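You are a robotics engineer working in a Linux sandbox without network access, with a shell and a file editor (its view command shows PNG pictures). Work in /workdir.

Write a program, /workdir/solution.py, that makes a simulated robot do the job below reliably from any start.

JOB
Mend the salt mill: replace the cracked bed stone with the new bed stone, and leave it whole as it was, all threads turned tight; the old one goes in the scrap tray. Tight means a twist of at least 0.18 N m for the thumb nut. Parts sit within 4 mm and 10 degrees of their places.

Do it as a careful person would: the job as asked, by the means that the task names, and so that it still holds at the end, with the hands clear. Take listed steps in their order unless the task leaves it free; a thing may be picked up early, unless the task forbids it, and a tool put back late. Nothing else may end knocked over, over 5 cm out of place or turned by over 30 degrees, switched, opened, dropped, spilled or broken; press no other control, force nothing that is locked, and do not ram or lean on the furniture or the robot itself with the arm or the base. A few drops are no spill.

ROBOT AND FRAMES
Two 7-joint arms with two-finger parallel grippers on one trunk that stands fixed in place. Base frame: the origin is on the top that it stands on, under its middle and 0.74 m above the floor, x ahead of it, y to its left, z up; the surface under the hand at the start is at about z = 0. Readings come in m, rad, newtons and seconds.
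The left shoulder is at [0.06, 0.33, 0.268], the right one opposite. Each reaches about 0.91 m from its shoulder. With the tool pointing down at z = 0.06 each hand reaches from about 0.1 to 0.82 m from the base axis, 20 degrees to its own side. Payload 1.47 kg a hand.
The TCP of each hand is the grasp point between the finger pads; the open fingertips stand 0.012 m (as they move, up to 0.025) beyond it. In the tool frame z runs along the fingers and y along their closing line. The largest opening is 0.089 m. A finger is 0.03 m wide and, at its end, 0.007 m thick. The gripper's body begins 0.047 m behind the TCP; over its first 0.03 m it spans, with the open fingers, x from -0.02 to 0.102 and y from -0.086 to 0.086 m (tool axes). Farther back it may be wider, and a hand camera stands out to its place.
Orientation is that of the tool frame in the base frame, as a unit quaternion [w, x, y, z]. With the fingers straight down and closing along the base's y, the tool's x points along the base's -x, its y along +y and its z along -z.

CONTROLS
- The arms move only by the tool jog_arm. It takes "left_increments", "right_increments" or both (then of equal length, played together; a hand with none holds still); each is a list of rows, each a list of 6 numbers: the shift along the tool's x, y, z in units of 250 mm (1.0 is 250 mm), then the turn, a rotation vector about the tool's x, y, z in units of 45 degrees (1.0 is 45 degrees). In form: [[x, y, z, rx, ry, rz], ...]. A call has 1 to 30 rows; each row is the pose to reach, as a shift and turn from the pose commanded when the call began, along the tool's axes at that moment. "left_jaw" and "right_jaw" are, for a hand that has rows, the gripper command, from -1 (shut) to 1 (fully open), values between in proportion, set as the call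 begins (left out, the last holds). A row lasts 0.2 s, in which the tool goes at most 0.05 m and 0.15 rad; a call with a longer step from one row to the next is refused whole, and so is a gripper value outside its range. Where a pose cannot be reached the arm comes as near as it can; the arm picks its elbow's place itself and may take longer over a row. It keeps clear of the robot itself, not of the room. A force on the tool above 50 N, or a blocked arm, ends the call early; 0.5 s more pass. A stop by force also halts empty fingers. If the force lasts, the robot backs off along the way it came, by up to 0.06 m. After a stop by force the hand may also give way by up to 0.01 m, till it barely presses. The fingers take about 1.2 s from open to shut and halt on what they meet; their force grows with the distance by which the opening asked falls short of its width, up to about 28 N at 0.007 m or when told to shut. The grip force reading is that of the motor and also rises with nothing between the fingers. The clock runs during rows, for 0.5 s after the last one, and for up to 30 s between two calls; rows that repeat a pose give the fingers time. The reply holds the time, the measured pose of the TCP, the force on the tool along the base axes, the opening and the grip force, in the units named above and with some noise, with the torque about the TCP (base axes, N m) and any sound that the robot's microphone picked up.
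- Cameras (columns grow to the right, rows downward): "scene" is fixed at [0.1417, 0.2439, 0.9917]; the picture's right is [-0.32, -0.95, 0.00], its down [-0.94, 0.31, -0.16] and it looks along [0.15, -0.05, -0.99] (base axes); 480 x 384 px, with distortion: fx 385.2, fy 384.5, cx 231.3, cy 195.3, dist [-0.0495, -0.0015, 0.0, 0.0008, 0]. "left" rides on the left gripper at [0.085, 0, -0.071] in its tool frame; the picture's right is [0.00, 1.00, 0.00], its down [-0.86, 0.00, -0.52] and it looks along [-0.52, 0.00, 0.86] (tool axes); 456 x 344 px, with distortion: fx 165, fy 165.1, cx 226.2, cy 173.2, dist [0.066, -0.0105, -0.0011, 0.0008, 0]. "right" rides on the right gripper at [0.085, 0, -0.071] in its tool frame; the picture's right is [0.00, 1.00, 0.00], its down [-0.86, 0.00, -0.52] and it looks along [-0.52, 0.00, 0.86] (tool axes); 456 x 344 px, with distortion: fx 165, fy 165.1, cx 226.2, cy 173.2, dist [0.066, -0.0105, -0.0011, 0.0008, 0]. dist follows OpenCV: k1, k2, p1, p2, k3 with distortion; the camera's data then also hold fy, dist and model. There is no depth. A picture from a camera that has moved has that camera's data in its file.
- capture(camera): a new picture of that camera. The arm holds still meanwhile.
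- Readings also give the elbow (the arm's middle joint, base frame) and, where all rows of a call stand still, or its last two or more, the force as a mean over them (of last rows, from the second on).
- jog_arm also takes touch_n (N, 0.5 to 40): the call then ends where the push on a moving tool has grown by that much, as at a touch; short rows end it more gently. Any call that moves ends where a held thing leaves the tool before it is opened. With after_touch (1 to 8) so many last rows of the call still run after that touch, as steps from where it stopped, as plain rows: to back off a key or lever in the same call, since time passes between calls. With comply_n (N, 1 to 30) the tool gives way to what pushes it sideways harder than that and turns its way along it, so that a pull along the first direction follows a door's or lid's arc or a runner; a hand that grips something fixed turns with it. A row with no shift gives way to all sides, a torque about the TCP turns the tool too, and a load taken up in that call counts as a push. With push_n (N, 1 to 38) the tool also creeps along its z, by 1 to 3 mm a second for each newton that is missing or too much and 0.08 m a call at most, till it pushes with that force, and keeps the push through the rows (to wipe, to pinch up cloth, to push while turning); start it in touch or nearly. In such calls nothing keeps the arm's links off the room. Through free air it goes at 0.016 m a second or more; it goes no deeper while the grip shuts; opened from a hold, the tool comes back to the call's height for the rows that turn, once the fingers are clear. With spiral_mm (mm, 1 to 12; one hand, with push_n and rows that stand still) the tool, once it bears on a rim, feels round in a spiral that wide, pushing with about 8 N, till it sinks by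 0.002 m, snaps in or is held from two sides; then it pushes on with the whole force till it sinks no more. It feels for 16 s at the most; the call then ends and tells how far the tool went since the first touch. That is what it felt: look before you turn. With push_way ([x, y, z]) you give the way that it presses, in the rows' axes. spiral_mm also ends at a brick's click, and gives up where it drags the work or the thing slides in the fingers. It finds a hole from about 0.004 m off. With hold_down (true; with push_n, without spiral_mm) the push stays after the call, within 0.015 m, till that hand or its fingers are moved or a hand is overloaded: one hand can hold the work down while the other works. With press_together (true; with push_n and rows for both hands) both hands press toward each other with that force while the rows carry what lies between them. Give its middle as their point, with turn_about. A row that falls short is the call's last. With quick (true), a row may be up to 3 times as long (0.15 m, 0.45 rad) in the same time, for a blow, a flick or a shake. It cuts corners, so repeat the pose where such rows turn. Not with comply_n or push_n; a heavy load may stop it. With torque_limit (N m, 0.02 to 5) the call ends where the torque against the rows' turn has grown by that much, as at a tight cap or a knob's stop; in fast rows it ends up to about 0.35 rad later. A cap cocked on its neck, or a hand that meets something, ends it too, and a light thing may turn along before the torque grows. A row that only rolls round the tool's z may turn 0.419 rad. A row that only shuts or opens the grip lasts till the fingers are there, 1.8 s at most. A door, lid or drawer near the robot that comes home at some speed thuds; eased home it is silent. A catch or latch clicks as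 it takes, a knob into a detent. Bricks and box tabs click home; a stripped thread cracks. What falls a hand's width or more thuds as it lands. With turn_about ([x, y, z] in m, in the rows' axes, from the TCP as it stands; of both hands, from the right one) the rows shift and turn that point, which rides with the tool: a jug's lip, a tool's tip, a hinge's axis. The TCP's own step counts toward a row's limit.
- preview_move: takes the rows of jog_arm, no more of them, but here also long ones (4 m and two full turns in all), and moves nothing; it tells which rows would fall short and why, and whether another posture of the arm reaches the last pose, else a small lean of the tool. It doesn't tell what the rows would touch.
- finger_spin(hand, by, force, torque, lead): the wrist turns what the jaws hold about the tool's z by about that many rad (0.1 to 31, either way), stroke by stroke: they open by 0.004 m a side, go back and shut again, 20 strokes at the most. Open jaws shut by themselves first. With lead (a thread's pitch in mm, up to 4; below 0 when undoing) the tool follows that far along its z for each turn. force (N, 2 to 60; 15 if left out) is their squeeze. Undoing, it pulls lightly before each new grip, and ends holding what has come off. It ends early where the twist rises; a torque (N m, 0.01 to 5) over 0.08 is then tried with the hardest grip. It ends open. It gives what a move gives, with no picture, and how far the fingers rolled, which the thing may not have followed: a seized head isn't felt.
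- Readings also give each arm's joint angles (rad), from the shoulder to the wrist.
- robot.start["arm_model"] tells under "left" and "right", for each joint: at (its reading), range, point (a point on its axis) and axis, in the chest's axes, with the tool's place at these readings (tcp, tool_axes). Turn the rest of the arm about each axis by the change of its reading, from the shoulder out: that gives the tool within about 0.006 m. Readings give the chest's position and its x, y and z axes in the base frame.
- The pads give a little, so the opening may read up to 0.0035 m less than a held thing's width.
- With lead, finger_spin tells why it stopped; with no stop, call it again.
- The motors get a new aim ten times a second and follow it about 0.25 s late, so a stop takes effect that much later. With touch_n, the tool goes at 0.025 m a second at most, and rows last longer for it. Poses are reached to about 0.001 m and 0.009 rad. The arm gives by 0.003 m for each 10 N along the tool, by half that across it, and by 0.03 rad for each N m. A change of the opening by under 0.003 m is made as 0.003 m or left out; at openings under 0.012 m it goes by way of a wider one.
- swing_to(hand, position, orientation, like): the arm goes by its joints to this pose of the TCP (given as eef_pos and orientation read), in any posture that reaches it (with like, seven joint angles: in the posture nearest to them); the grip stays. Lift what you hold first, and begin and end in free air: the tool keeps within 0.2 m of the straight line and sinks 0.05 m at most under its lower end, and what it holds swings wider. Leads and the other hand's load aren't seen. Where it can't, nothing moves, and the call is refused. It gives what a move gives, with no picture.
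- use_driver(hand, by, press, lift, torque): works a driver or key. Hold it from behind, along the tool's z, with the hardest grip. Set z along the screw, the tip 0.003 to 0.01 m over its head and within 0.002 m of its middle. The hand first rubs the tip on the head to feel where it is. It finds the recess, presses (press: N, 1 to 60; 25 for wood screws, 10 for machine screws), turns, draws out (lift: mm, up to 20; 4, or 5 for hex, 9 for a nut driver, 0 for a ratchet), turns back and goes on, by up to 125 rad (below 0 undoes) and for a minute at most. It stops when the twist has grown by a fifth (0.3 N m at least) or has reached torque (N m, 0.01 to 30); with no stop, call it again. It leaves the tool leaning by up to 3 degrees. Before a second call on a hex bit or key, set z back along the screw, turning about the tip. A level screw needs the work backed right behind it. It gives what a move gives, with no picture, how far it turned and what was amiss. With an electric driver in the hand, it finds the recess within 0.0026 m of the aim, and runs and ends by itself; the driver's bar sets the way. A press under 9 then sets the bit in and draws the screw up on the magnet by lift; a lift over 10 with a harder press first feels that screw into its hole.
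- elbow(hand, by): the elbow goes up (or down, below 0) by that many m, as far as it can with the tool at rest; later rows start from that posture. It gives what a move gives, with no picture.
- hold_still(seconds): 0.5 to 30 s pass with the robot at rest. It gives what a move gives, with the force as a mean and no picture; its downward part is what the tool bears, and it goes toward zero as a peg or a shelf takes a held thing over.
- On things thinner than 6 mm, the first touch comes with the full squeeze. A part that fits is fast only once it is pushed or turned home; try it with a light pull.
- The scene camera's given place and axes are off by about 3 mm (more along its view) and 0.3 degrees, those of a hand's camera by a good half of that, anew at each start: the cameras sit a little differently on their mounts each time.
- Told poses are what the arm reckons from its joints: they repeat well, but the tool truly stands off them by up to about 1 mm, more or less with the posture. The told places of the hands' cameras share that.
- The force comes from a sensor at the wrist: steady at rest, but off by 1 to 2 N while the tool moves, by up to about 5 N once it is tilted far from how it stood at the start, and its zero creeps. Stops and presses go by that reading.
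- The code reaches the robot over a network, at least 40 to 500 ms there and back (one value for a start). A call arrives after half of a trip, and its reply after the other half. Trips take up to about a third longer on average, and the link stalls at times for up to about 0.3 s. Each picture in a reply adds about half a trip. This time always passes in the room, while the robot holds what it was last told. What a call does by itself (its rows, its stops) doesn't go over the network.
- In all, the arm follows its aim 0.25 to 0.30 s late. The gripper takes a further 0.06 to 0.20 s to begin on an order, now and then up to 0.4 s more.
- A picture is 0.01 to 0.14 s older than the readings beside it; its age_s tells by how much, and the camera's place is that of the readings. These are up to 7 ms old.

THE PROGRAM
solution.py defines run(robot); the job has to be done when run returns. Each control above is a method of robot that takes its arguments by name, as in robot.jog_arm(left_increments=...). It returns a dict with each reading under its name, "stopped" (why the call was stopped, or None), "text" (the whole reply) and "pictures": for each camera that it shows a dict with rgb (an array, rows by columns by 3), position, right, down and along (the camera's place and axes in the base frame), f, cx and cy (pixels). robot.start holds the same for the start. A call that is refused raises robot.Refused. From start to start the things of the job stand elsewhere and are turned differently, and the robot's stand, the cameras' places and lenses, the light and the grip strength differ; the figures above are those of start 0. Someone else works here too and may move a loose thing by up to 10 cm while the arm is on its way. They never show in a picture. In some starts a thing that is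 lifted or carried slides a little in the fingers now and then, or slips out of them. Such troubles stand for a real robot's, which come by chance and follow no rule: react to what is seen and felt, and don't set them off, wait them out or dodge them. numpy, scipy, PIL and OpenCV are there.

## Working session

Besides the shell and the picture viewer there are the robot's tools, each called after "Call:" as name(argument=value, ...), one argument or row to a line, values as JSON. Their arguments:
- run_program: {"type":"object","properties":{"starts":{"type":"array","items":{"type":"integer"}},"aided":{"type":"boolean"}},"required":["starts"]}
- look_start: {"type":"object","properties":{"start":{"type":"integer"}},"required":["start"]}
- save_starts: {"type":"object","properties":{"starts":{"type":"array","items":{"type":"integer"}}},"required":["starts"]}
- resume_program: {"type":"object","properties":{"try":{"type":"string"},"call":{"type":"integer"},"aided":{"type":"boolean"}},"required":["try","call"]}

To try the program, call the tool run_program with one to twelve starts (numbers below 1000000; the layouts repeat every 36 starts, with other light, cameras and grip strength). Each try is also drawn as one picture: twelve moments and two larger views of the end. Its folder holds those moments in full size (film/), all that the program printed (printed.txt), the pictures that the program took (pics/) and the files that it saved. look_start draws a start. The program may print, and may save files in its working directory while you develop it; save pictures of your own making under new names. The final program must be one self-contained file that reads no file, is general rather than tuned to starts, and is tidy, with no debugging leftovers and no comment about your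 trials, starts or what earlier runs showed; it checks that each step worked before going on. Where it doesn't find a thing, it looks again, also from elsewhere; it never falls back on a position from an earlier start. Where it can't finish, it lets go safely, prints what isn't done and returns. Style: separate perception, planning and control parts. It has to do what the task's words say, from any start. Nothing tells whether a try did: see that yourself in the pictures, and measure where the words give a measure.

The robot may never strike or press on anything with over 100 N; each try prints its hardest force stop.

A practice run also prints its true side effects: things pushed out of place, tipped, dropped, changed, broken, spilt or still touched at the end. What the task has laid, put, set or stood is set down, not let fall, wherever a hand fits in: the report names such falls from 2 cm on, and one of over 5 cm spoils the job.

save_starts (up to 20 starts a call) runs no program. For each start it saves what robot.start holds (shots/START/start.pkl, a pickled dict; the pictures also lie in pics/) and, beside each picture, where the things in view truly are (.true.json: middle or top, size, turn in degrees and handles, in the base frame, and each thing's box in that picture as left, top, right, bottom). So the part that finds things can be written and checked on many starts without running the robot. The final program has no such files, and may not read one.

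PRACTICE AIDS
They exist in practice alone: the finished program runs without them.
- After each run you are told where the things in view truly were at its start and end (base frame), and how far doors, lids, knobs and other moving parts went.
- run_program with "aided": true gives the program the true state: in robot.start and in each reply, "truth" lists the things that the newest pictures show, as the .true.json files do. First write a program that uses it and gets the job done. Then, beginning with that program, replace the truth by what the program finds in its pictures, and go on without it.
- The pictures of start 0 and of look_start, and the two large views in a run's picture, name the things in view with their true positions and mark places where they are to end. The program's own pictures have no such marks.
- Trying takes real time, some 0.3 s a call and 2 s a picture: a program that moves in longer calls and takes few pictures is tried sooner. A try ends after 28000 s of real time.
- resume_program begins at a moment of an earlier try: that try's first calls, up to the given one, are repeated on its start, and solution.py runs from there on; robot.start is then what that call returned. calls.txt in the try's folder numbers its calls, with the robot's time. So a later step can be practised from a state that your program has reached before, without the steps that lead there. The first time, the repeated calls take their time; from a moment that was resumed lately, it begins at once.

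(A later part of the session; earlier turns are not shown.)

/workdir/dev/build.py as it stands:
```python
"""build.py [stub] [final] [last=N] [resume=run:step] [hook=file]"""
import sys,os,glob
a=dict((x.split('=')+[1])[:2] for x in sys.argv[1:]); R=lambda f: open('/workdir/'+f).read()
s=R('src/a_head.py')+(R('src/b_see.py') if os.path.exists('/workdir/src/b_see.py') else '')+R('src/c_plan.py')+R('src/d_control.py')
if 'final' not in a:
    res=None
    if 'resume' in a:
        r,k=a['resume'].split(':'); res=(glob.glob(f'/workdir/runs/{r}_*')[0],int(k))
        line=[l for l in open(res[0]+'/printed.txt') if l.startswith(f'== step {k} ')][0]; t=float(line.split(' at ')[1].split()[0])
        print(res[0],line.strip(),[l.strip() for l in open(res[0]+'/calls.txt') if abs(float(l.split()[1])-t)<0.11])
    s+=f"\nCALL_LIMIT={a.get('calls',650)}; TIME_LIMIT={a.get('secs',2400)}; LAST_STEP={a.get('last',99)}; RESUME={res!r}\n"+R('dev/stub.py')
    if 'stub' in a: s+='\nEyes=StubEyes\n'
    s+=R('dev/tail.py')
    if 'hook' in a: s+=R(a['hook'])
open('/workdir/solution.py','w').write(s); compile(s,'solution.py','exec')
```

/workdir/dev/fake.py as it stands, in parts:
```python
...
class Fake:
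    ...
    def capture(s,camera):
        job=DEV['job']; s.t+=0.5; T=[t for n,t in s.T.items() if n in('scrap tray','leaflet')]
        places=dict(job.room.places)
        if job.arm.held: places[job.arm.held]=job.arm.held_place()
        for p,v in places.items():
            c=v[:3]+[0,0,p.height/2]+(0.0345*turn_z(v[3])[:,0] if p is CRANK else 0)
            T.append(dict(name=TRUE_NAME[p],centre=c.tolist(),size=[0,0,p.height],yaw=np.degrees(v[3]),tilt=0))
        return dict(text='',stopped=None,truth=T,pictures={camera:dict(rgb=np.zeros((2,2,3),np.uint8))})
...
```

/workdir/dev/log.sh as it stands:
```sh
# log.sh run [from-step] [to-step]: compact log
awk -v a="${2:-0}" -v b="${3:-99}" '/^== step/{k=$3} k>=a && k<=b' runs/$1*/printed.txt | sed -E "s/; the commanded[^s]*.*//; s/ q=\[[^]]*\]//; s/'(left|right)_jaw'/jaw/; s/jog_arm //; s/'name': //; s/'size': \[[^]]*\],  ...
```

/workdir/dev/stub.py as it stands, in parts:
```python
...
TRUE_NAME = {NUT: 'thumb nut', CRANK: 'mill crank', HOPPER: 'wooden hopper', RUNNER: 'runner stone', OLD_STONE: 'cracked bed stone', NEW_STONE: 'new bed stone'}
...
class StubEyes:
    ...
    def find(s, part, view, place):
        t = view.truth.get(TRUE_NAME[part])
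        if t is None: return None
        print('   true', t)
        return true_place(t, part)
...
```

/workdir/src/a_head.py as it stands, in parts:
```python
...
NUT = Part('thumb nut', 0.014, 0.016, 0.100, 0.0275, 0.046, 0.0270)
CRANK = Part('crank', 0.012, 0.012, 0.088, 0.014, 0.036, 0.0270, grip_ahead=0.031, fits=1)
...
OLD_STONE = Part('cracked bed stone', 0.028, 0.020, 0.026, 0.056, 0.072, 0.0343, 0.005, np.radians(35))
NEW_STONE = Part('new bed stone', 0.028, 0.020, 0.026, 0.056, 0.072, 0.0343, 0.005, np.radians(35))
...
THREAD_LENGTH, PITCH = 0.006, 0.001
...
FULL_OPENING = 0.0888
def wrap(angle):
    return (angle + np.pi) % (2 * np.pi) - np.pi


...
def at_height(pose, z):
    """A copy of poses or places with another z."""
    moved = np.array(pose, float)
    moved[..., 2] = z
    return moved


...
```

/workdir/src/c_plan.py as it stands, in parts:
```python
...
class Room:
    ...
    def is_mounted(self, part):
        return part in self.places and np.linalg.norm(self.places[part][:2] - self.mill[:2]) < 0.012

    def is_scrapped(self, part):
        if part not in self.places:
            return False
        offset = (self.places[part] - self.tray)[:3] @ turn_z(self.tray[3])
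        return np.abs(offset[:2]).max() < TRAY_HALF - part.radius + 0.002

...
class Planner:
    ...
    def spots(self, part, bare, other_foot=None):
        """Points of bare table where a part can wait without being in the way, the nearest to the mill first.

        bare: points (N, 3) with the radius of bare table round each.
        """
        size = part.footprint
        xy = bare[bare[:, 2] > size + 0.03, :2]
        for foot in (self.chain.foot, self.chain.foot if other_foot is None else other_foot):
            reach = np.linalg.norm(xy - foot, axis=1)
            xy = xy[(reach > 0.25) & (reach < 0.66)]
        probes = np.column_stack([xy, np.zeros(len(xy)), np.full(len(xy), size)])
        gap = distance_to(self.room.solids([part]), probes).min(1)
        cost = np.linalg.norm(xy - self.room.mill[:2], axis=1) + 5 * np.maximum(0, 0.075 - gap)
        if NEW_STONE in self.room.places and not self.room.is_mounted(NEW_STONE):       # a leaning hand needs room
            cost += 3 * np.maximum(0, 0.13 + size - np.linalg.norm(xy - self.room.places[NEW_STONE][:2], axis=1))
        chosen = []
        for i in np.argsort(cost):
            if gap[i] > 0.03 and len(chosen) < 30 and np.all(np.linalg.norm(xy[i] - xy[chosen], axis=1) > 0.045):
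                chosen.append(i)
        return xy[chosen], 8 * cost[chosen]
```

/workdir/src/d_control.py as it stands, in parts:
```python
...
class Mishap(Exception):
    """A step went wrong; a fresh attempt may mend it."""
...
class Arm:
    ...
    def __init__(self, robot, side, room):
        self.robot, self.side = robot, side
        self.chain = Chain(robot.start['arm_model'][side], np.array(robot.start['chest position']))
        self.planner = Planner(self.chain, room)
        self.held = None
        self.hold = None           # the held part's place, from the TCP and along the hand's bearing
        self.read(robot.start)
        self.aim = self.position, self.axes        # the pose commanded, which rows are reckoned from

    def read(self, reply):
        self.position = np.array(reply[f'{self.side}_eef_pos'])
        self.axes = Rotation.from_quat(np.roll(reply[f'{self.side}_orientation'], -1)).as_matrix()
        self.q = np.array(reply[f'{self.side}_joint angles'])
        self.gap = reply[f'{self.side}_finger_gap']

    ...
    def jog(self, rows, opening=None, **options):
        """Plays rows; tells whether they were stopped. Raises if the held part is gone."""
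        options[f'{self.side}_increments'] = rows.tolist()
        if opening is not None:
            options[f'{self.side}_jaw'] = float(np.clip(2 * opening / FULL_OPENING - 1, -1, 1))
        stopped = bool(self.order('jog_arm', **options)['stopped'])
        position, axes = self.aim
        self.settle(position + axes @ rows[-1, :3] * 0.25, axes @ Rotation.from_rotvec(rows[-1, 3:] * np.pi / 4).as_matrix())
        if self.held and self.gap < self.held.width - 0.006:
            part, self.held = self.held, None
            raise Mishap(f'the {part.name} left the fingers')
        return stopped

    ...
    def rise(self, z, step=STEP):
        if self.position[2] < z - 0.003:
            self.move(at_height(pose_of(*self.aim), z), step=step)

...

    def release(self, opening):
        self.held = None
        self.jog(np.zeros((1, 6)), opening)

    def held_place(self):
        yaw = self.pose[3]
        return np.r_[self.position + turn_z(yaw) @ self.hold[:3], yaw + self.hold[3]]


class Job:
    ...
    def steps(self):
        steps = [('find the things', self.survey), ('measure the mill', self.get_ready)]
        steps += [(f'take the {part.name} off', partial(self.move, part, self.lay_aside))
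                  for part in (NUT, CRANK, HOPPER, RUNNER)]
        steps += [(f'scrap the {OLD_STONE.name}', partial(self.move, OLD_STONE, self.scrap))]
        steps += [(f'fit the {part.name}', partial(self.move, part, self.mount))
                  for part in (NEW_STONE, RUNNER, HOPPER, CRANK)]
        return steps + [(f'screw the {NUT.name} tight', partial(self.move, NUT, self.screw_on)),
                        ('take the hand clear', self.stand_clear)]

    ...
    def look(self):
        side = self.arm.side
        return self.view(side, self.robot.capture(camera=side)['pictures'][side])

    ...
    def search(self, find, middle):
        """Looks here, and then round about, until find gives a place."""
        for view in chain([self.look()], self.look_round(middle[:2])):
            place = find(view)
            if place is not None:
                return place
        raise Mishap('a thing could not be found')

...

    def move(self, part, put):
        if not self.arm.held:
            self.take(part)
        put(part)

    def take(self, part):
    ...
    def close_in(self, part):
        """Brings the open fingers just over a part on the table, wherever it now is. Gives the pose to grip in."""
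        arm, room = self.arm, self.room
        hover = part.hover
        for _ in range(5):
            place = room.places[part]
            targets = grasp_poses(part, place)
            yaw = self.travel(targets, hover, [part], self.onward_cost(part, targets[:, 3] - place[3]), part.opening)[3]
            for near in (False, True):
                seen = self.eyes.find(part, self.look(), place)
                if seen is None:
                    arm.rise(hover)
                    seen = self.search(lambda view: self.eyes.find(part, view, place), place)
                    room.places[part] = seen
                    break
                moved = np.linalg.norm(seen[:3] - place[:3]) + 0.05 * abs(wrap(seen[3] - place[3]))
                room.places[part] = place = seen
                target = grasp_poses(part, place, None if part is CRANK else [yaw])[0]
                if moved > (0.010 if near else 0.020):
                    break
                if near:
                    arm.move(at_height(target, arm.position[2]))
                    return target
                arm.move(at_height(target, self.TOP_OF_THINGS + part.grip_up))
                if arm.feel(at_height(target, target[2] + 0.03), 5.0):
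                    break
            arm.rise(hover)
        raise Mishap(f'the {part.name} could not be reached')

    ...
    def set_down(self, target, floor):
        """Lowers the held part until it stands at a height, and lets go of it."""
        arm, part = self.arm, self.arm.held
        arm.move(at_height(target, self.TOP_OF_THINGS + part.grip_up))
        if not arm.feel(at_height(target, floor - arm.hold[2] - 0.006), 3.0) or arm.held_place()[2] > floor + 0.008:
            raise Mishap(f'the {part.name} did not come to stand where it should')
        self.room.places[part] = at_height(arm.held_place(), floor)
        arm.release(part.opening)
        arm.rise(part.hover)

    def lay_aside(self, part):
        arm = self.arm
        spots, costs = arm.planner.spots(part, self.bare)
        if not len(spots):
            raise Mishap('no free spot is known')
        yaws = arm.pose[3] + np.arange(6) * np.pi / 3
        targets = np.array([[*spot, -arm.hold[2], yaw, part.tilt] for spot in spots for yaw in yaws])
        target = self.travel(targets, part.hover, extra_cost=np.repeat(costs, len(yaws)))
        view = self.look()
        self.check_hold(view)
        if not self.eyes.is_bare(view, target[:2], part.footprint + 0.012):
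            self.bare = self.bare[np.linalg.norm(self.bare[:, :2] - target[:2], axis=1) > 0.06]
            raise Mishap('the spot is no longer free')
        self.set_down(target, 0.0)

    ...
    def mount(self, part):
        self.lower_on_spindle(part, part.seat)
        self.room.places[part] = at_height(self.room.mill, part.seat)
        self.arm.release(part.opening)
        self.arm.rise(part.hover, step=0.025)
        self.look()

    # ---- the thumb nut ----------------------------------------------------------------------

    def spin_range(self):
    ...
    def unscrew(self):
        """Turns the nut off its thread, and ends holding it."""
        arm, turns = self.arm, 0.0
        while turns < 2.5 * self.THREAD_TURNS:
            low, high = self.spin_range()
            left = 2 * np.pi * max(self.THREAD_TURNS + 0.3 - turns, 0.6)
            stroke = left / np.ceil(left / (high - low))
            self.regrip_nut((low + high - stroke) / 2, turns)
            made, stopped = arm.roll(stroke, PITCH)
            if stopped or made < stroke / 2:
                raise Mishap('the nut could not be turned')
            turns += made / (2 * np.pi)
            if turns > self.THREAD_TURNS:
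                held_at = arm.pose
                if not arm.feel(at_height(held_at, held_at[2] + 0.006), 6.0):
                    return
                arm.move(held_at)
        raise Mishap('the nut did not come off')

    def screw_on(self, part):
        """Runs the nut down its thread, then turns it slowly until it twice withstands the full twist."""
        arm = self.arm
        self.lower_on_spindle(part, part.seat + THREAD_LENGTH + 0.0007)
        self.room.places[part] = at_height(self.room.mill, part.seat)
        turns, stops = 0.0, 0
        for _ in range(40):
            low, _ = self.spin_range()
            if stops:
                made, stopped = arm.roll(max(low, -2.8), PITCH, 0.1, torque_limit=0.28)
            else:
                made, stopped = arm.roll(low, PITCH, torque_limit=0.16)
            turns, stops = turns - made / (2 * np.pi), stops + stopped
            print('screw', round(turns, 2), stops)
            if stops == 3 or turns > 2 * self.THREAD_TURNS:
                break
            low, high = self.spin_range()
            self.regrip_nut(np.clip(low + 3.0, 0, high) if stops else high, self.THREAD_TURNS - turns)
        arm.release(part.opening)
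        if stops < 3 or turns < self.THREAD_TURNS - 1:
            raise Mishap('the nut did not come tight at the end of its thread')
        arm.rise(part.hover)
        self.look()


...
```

```bash
cd /workdir && python3 - <<'EOF'
import re
p='src/d_control.py'; s=open(p).read()
s=s.replace("""        self.hold = None           # the held part's place, from the TCP and along the hand's bearing
""","""        self.hold = None           # the held part's place, from the TCP and along the hand's bearing
        self.let_go_at = None      # the place where a part last left the fingers
""")
s=s.replace("""            part, self.held = self.held, None
""","""            part, self.held, self.let_go_at = self.held, None, self.held_place()
""")
s=s.replace("""    def release(self, opening):
        self.held = None
""","""    def release(self, opening):
        if self.held:
            self.held, self.let_go_at = None, self.held_place()
""")
s=s.replace("""    def move(self, part, put):
        if not self.arm.held:
            self.take(part)
        put(part)
""","""    def locate(self, part, near):
        self.room.places[part] = self.search(lambda view: self.eyes.find(part, view, near), near)

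    def move(self, part, put, is_there=lambda part: False):
        \"\"\"Brings a part to where it is to go, from wherever an earlier attempt has left it.\"\"\"
        if not self.arm.held:
            if part not in self.room.places:
                self.arm.release(FULL_OPENING)
                self.locate(part, self.arm.let_go_at)
            if is_there(part):
                return
            self.take(part)
        put(part)
""")
s=s.replace("""partial(self.move, OLD_STONE, self.scrap))]""","""partial(self.move, OLD_STONE, self.scrap, self.room.is_scrapped))]""")
s=s.replace("""partial(self.move, part, self.mount))""","""partial(self.move, part, self.mount, self.room.is_seated))""")
s=s.replace("""                    seen = self.search(lambda view: self.eyes.find(part, view, place), place)
                    room.places[part] = seen
""","""                    self.locate(part, place)
""")
s=s.replace("""        view = self.look()
        room.places[part] = self.eyes.find(part, view, room.places[part])
        if not""","""        self.locate(part, room.places.pop(part))
        if not""")
s=s.replace("""        self.room.places[part] = at_height(self.room.mill, part.seat)
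        self.arm.release(part.opening)
        self.arm.rise(part.hover, step=0.025)
        self.look()
""","""        self.arm.release(part.opening)
        self.arm.rise(part.hover, step=0.025)
        self.locate(part, self.arm.let_go_at)
        if not self.room.is_seated(part):
            raise Mishap(f'the {part.name} is not on its seat')
""")
s=s.replace("""        arm, turns = self.arm, 0.0
        while turns < 2.5""","""        arm, turns = self.arm, (self.room.places[NUT][2] - NUT.seat) / PITCH
        while turns < 2.5""")
s=s.replace("""            turns += made / (2 * np.pi)
            if turns > self.THREAD_TURNS:""","""            turns += made / (2 * np.pi)
            self.room.places[NUT][2] = NUT.seat + PITCH * min(turns, self.THREAD_TURNS)
            if turns > self.THREAD_TURNS:""")
s=s.replace("""        self.room.places[part] = at_height(self.room.mill, part.seat)
        turns, stops = 0.0, 0""","""        turns, stops = 0.0, 0""")
s=s.replace("""        arm.rise(part.hover)
        self.look()


def run""","""        arm.rise(part.hover)
        self.locate(part, arm.let_go_at)


def run""")
open(p,'w').write(s)
p='src/c_plan.py'; s=open(p).read()
s=s.replace("""    def is_scrapped(self, part):""","""    def is_seated(self, part):
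        if not self.is_mounted(part):
            return False
        error = self.places[part] - at_height(self.mill, part.seat)
        return np.linalg.norm(error[:3]) < 0.004 and (part is not CRANK or abs(wrap(error[3])) < np.radians(10))

    def is_scrapped(self, part):""")
s=s.replace("""        if NEW_STONE in self.room.places and not""","""        cost += 3 * np.maximum(0, 0.34 - np.linalg.norm(xy[:, None] - self.room.feet, axis=2).min(1))
        if NEW_STONE in self.room.places and not""")
open(p,'w').write(s)
EOF
python3 dev/build.py stub && cat dev/fakeall.sh && timeout 550 python3 dev/fake.py 0 23 26 31 16 30
```

```text
(timeout 550 python3 dev/fake.py $(seq 0 17) > /tmp/f1.txt &  timeout 550 python3 dev/fake.py $(seq 18 35) > /tmp/f2.txt; wait); cat /tmp/f1.txt /tmp/f2.txt | cut -c1-200
0 left least gap 0.012 swings 0 cpu 16 ['Mishap: a thing could not be found.', 'Mishap: a thing could not be found.', 'Mishap: a thing could not be found.', 'Mishap: a thing could not be found.', 'Mishap: a thing could not be found.', 'Not done: scrap the cracked bed stone']
23 left least gap 0.020 swings 1 cpu 14 ['Mishap: a thing could not be found.', 'Mishap: a thing could not be found.', 'Mishap: a thing could not be found.', 'Mishap: a thing could not be found.', 'Mishap: a thing could not be found.', 'Not done: scrap the cracked bed stone']
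26 right least gap 0.012 swings 4 cpu 16 ['Mishap: a thing could not be found.', 'Mishap: a thing could not be found.', 'Mishap: a thing could not be found.', 'Mishap: a thing could not be found.', 'Mishap: a thing could not be found.', 'Not done: scrap the cracked bed stone']
31 left least gap -0.005 swings 2 cpu 20 ['Mishap: a thing could not be found.', 'Mishap: a thing could not be found.', 'Mishap: a thing could not be found.', 'Mishap: a thing could not be found.', 'Mishap: a thing could not be found.', 'Not done: scrap the cracked bed stone']
16 left least gap 0.036 swings 0 cpu 14 ['Mishap: a thing could not be found.', 'Mishap: a thing could not be found.', 'Mishap: a thing could not be found.', 'Mishap: a thing could not be found.', 'Mishap: a thing could not be found.', 'Not done: scrap the cracked bed stone']
30 left least gap 0.013 swings 2 cpu 19 ['Mishap: a thing could not be found.', 'Mishap: a thing could not be found.', 'Mishap: a thing could not be found.', 'Mishap: a thing could not be found.', 'Mishap: a thing could not be found.', 'Not done: scrap the cracked bed stone']
```

```bash
cd /workdir && bash dev/log.sh 022_start26 5 5 | tail -30; bash dev/log.sh 022_start23 10 10 | head -60
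```

```text
== step 5 take the runner stone off at 152.8 s, real 160 s, cpu 4 s, calls 89
   156.2 r n=9 {jaw: 0.62} p=[0.2405, 0.3505, 0.167] yaw=-180 F=[-0.3, -0.1, -0.4] Tz=0.0 g=0.0717
   157.2 r n=1  p=[0.2402, 0.3499, 0.1404] yaw=-180 F=[0.0, -0.4, -0.6] Tz=0.01 g=0.0717
   160.6 r n=14 {'touch_n': 5.0} p=[0.2404, 0.35, 0.0729] yaw=-180 F=[-0.5, -0.7, 0.0] Tz=0.01 g=0.0717
   162.6 r n=1 {jaw: -1.0} p=[0.2404, 0.35, 0.0733] yaw=-180 F=[-0.4, -0.5, 0.3] Tz=0.01 g=0.0553
   164.5 r n=8  p=[0.2399, 0.3499, 0.1439] yaw=-180 F=[-0.3, 0.0, -0.3] Tz=0.0 g=0.0123 row 7 (right hand): the held thing left the tool
Mishap: the runner stone left the fingers.
   165.8 r n=3  p=[0.2395, 0.3494, 0.166] yaw=-180 F=[-0.5, -0.1, 0.0] Tz=0.0 g=0.0
Traceback (most recent call last):
  File "solution.py", line 1125, in run
    if not job.attempt(step):
           ~~~~~~~~~~~^^^^^^
  File "solution.py", line 649, in attempt
    step()
    ~~~~^^
  File "solution.py", line 794, in move
    self.take(part)
    ~~~~~~~~~^^^^^^
  File "solution.py", line 805, in take
    target = self.close_in(part)
  File "solution.py", line 821, in close_in
    place = room.places[part]
            ~~~~~~~~~~~^^^^^^
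KeyError: Part(name='runner stone', radius=0.0275, height=0.02, seat=0.046, width=0.055, opening=0.072, grip_up=0.027, grip_ahead=0.0, tilt=0.0, fits=4)
== step 10 fit the crank at 344.5 s, real 359 s, cpu 10 s, calls 206
   350.0 l n=20 {jaw: -0.19} p=[0.4444, -0.2069, 0.1695] yaw=75 F=[0.1, -0.5, 1.0] Tz=0.0 g=0.0363
        view 24
   true {'mill crank', 'centre': [0.444, -0.204, 0.018], 'yaw': 75.0, 'tilt': 0
   351.7 l n=2  p=[0.443, -0.2071, 0.0943] yaw=75 F=[0.2, 0.1, -0.2] Tz=0.0 g=0.0363
   354.1 l n=8 {'touch_n': 5.0} p=[0.4426, -0.207, 0.0579] yaw=75 F=[-0.1, -0.3, 0.4] Tz=0.0 g=0.0363
        view 25
   true {'mill crank', 'centre': [0.444, -0.204, 0.018], 'yaw': 75.0, 'tilt': 0
   355.5 l n=1  p=[0.4425, -0.2069, 0.0574] yaw=75 F=[0.0, -0.2, -0.1] Tz=0.0 g=0.0363
   357.7 l n=7 {'touch_n': 5.0} p=[0.4432, -0.207, 0.0275] yaw=75 F=[0.2, -0.2, 0.2] Tz=0.0 g=0.0363
   359.3 l n=1 {jaw: -1.0} p=[0.4433, -0.207, 0.0276] yaw=75 F=[0.0, 0.0, 0.4] Tz=0.0 g=0.014
   361.1 l n=5  p=[0.4433, -0.2066, 0.1663] yaw=75 F=[0.0, -0.2, -1.1] Tz=0.0 g=0.014
   365.4 l n=16  p=[0.1565, 0.0425, 0.1664] yaw=-45 F=[0.2, -0.3, -0.9] Tz=0.0 g=0.014
        view 26
   true {'mill crank', 'centre': [0.16, 0.039, 0.157], 'yaw': -45.0, 'tilt': 1
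   held: seen - reckoned (mm, deg) [ 1.6 -0.1  0.8] 0.1
   366.8 l n=1  p=[0.1565, 0.0426, 0.1507] yaw=-45 F=[-0.1, 0.0, -0.5] Tz=0.0 g=0.014
   369.0 l n=8 {'touch_n': 4.0} p=[0.1561, 0.0425, 0.1248] yaw=-45 F=[-0.2, -0.3, -1.0] Tz=0.0 g=0.014 row 7 (left hand): TOUCH
   387.4 l n=2 {'push_n': 6.0, 'spiral_mm': 4} p=[0.1571, 0.0421, 0.1141] yaw=-44 F=[-3.0, 6.2, 4.9] Tz=-0.71 g=0.0144 the left tool went since the first touch: [0.0008, 0.0001, -0.0016]
   389.4 l n=1 {jaw: -0.19} p=[0.1571, 0.0421, 0.1142] yaw=-44 F=[0.0, 0.1, 0.3] Tz=0.0 g=0.0363
   390.8 l n=3  p=[0.1577, 0.0411, 0.1656] yaw=-42 F=[-0.1, -0.2, 0.3] Tz=0.0 g=0.0363
        view 27
```

```bash
cd /workdir && python3 - <<'EOF'
p='dev/fake.py'; s=open(p).read()
s=s.replace("""        for p,v in places.items():
            c=""","""        for p in TRUE_NAME:
            if p not in places and job.arm.let_go_at is not None:
                v=job.arm.let_go_at.copy()
                places[p]=v
        for p,v in places.items():
            c=""")
open(p,'w').write(s)
EOF
timeout 550 python3 dev/fake.py 0 23 26
```

```text
0 left least gap 0.052 swings 1 cpu 10 ['DONE at 489.9 s, real 10 s, cpu 10 s, calls 256']
23 left least gap 0.020 swings 4 cpu 9 ['DONE at 509.9 s, real 9 s, cpu 19 s, calls 261']
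26 right least gap 0.016 swings 2 cpu 9 ['DONE at 481.7 s, real 9 s, cpu 28 s, calls 255']
```

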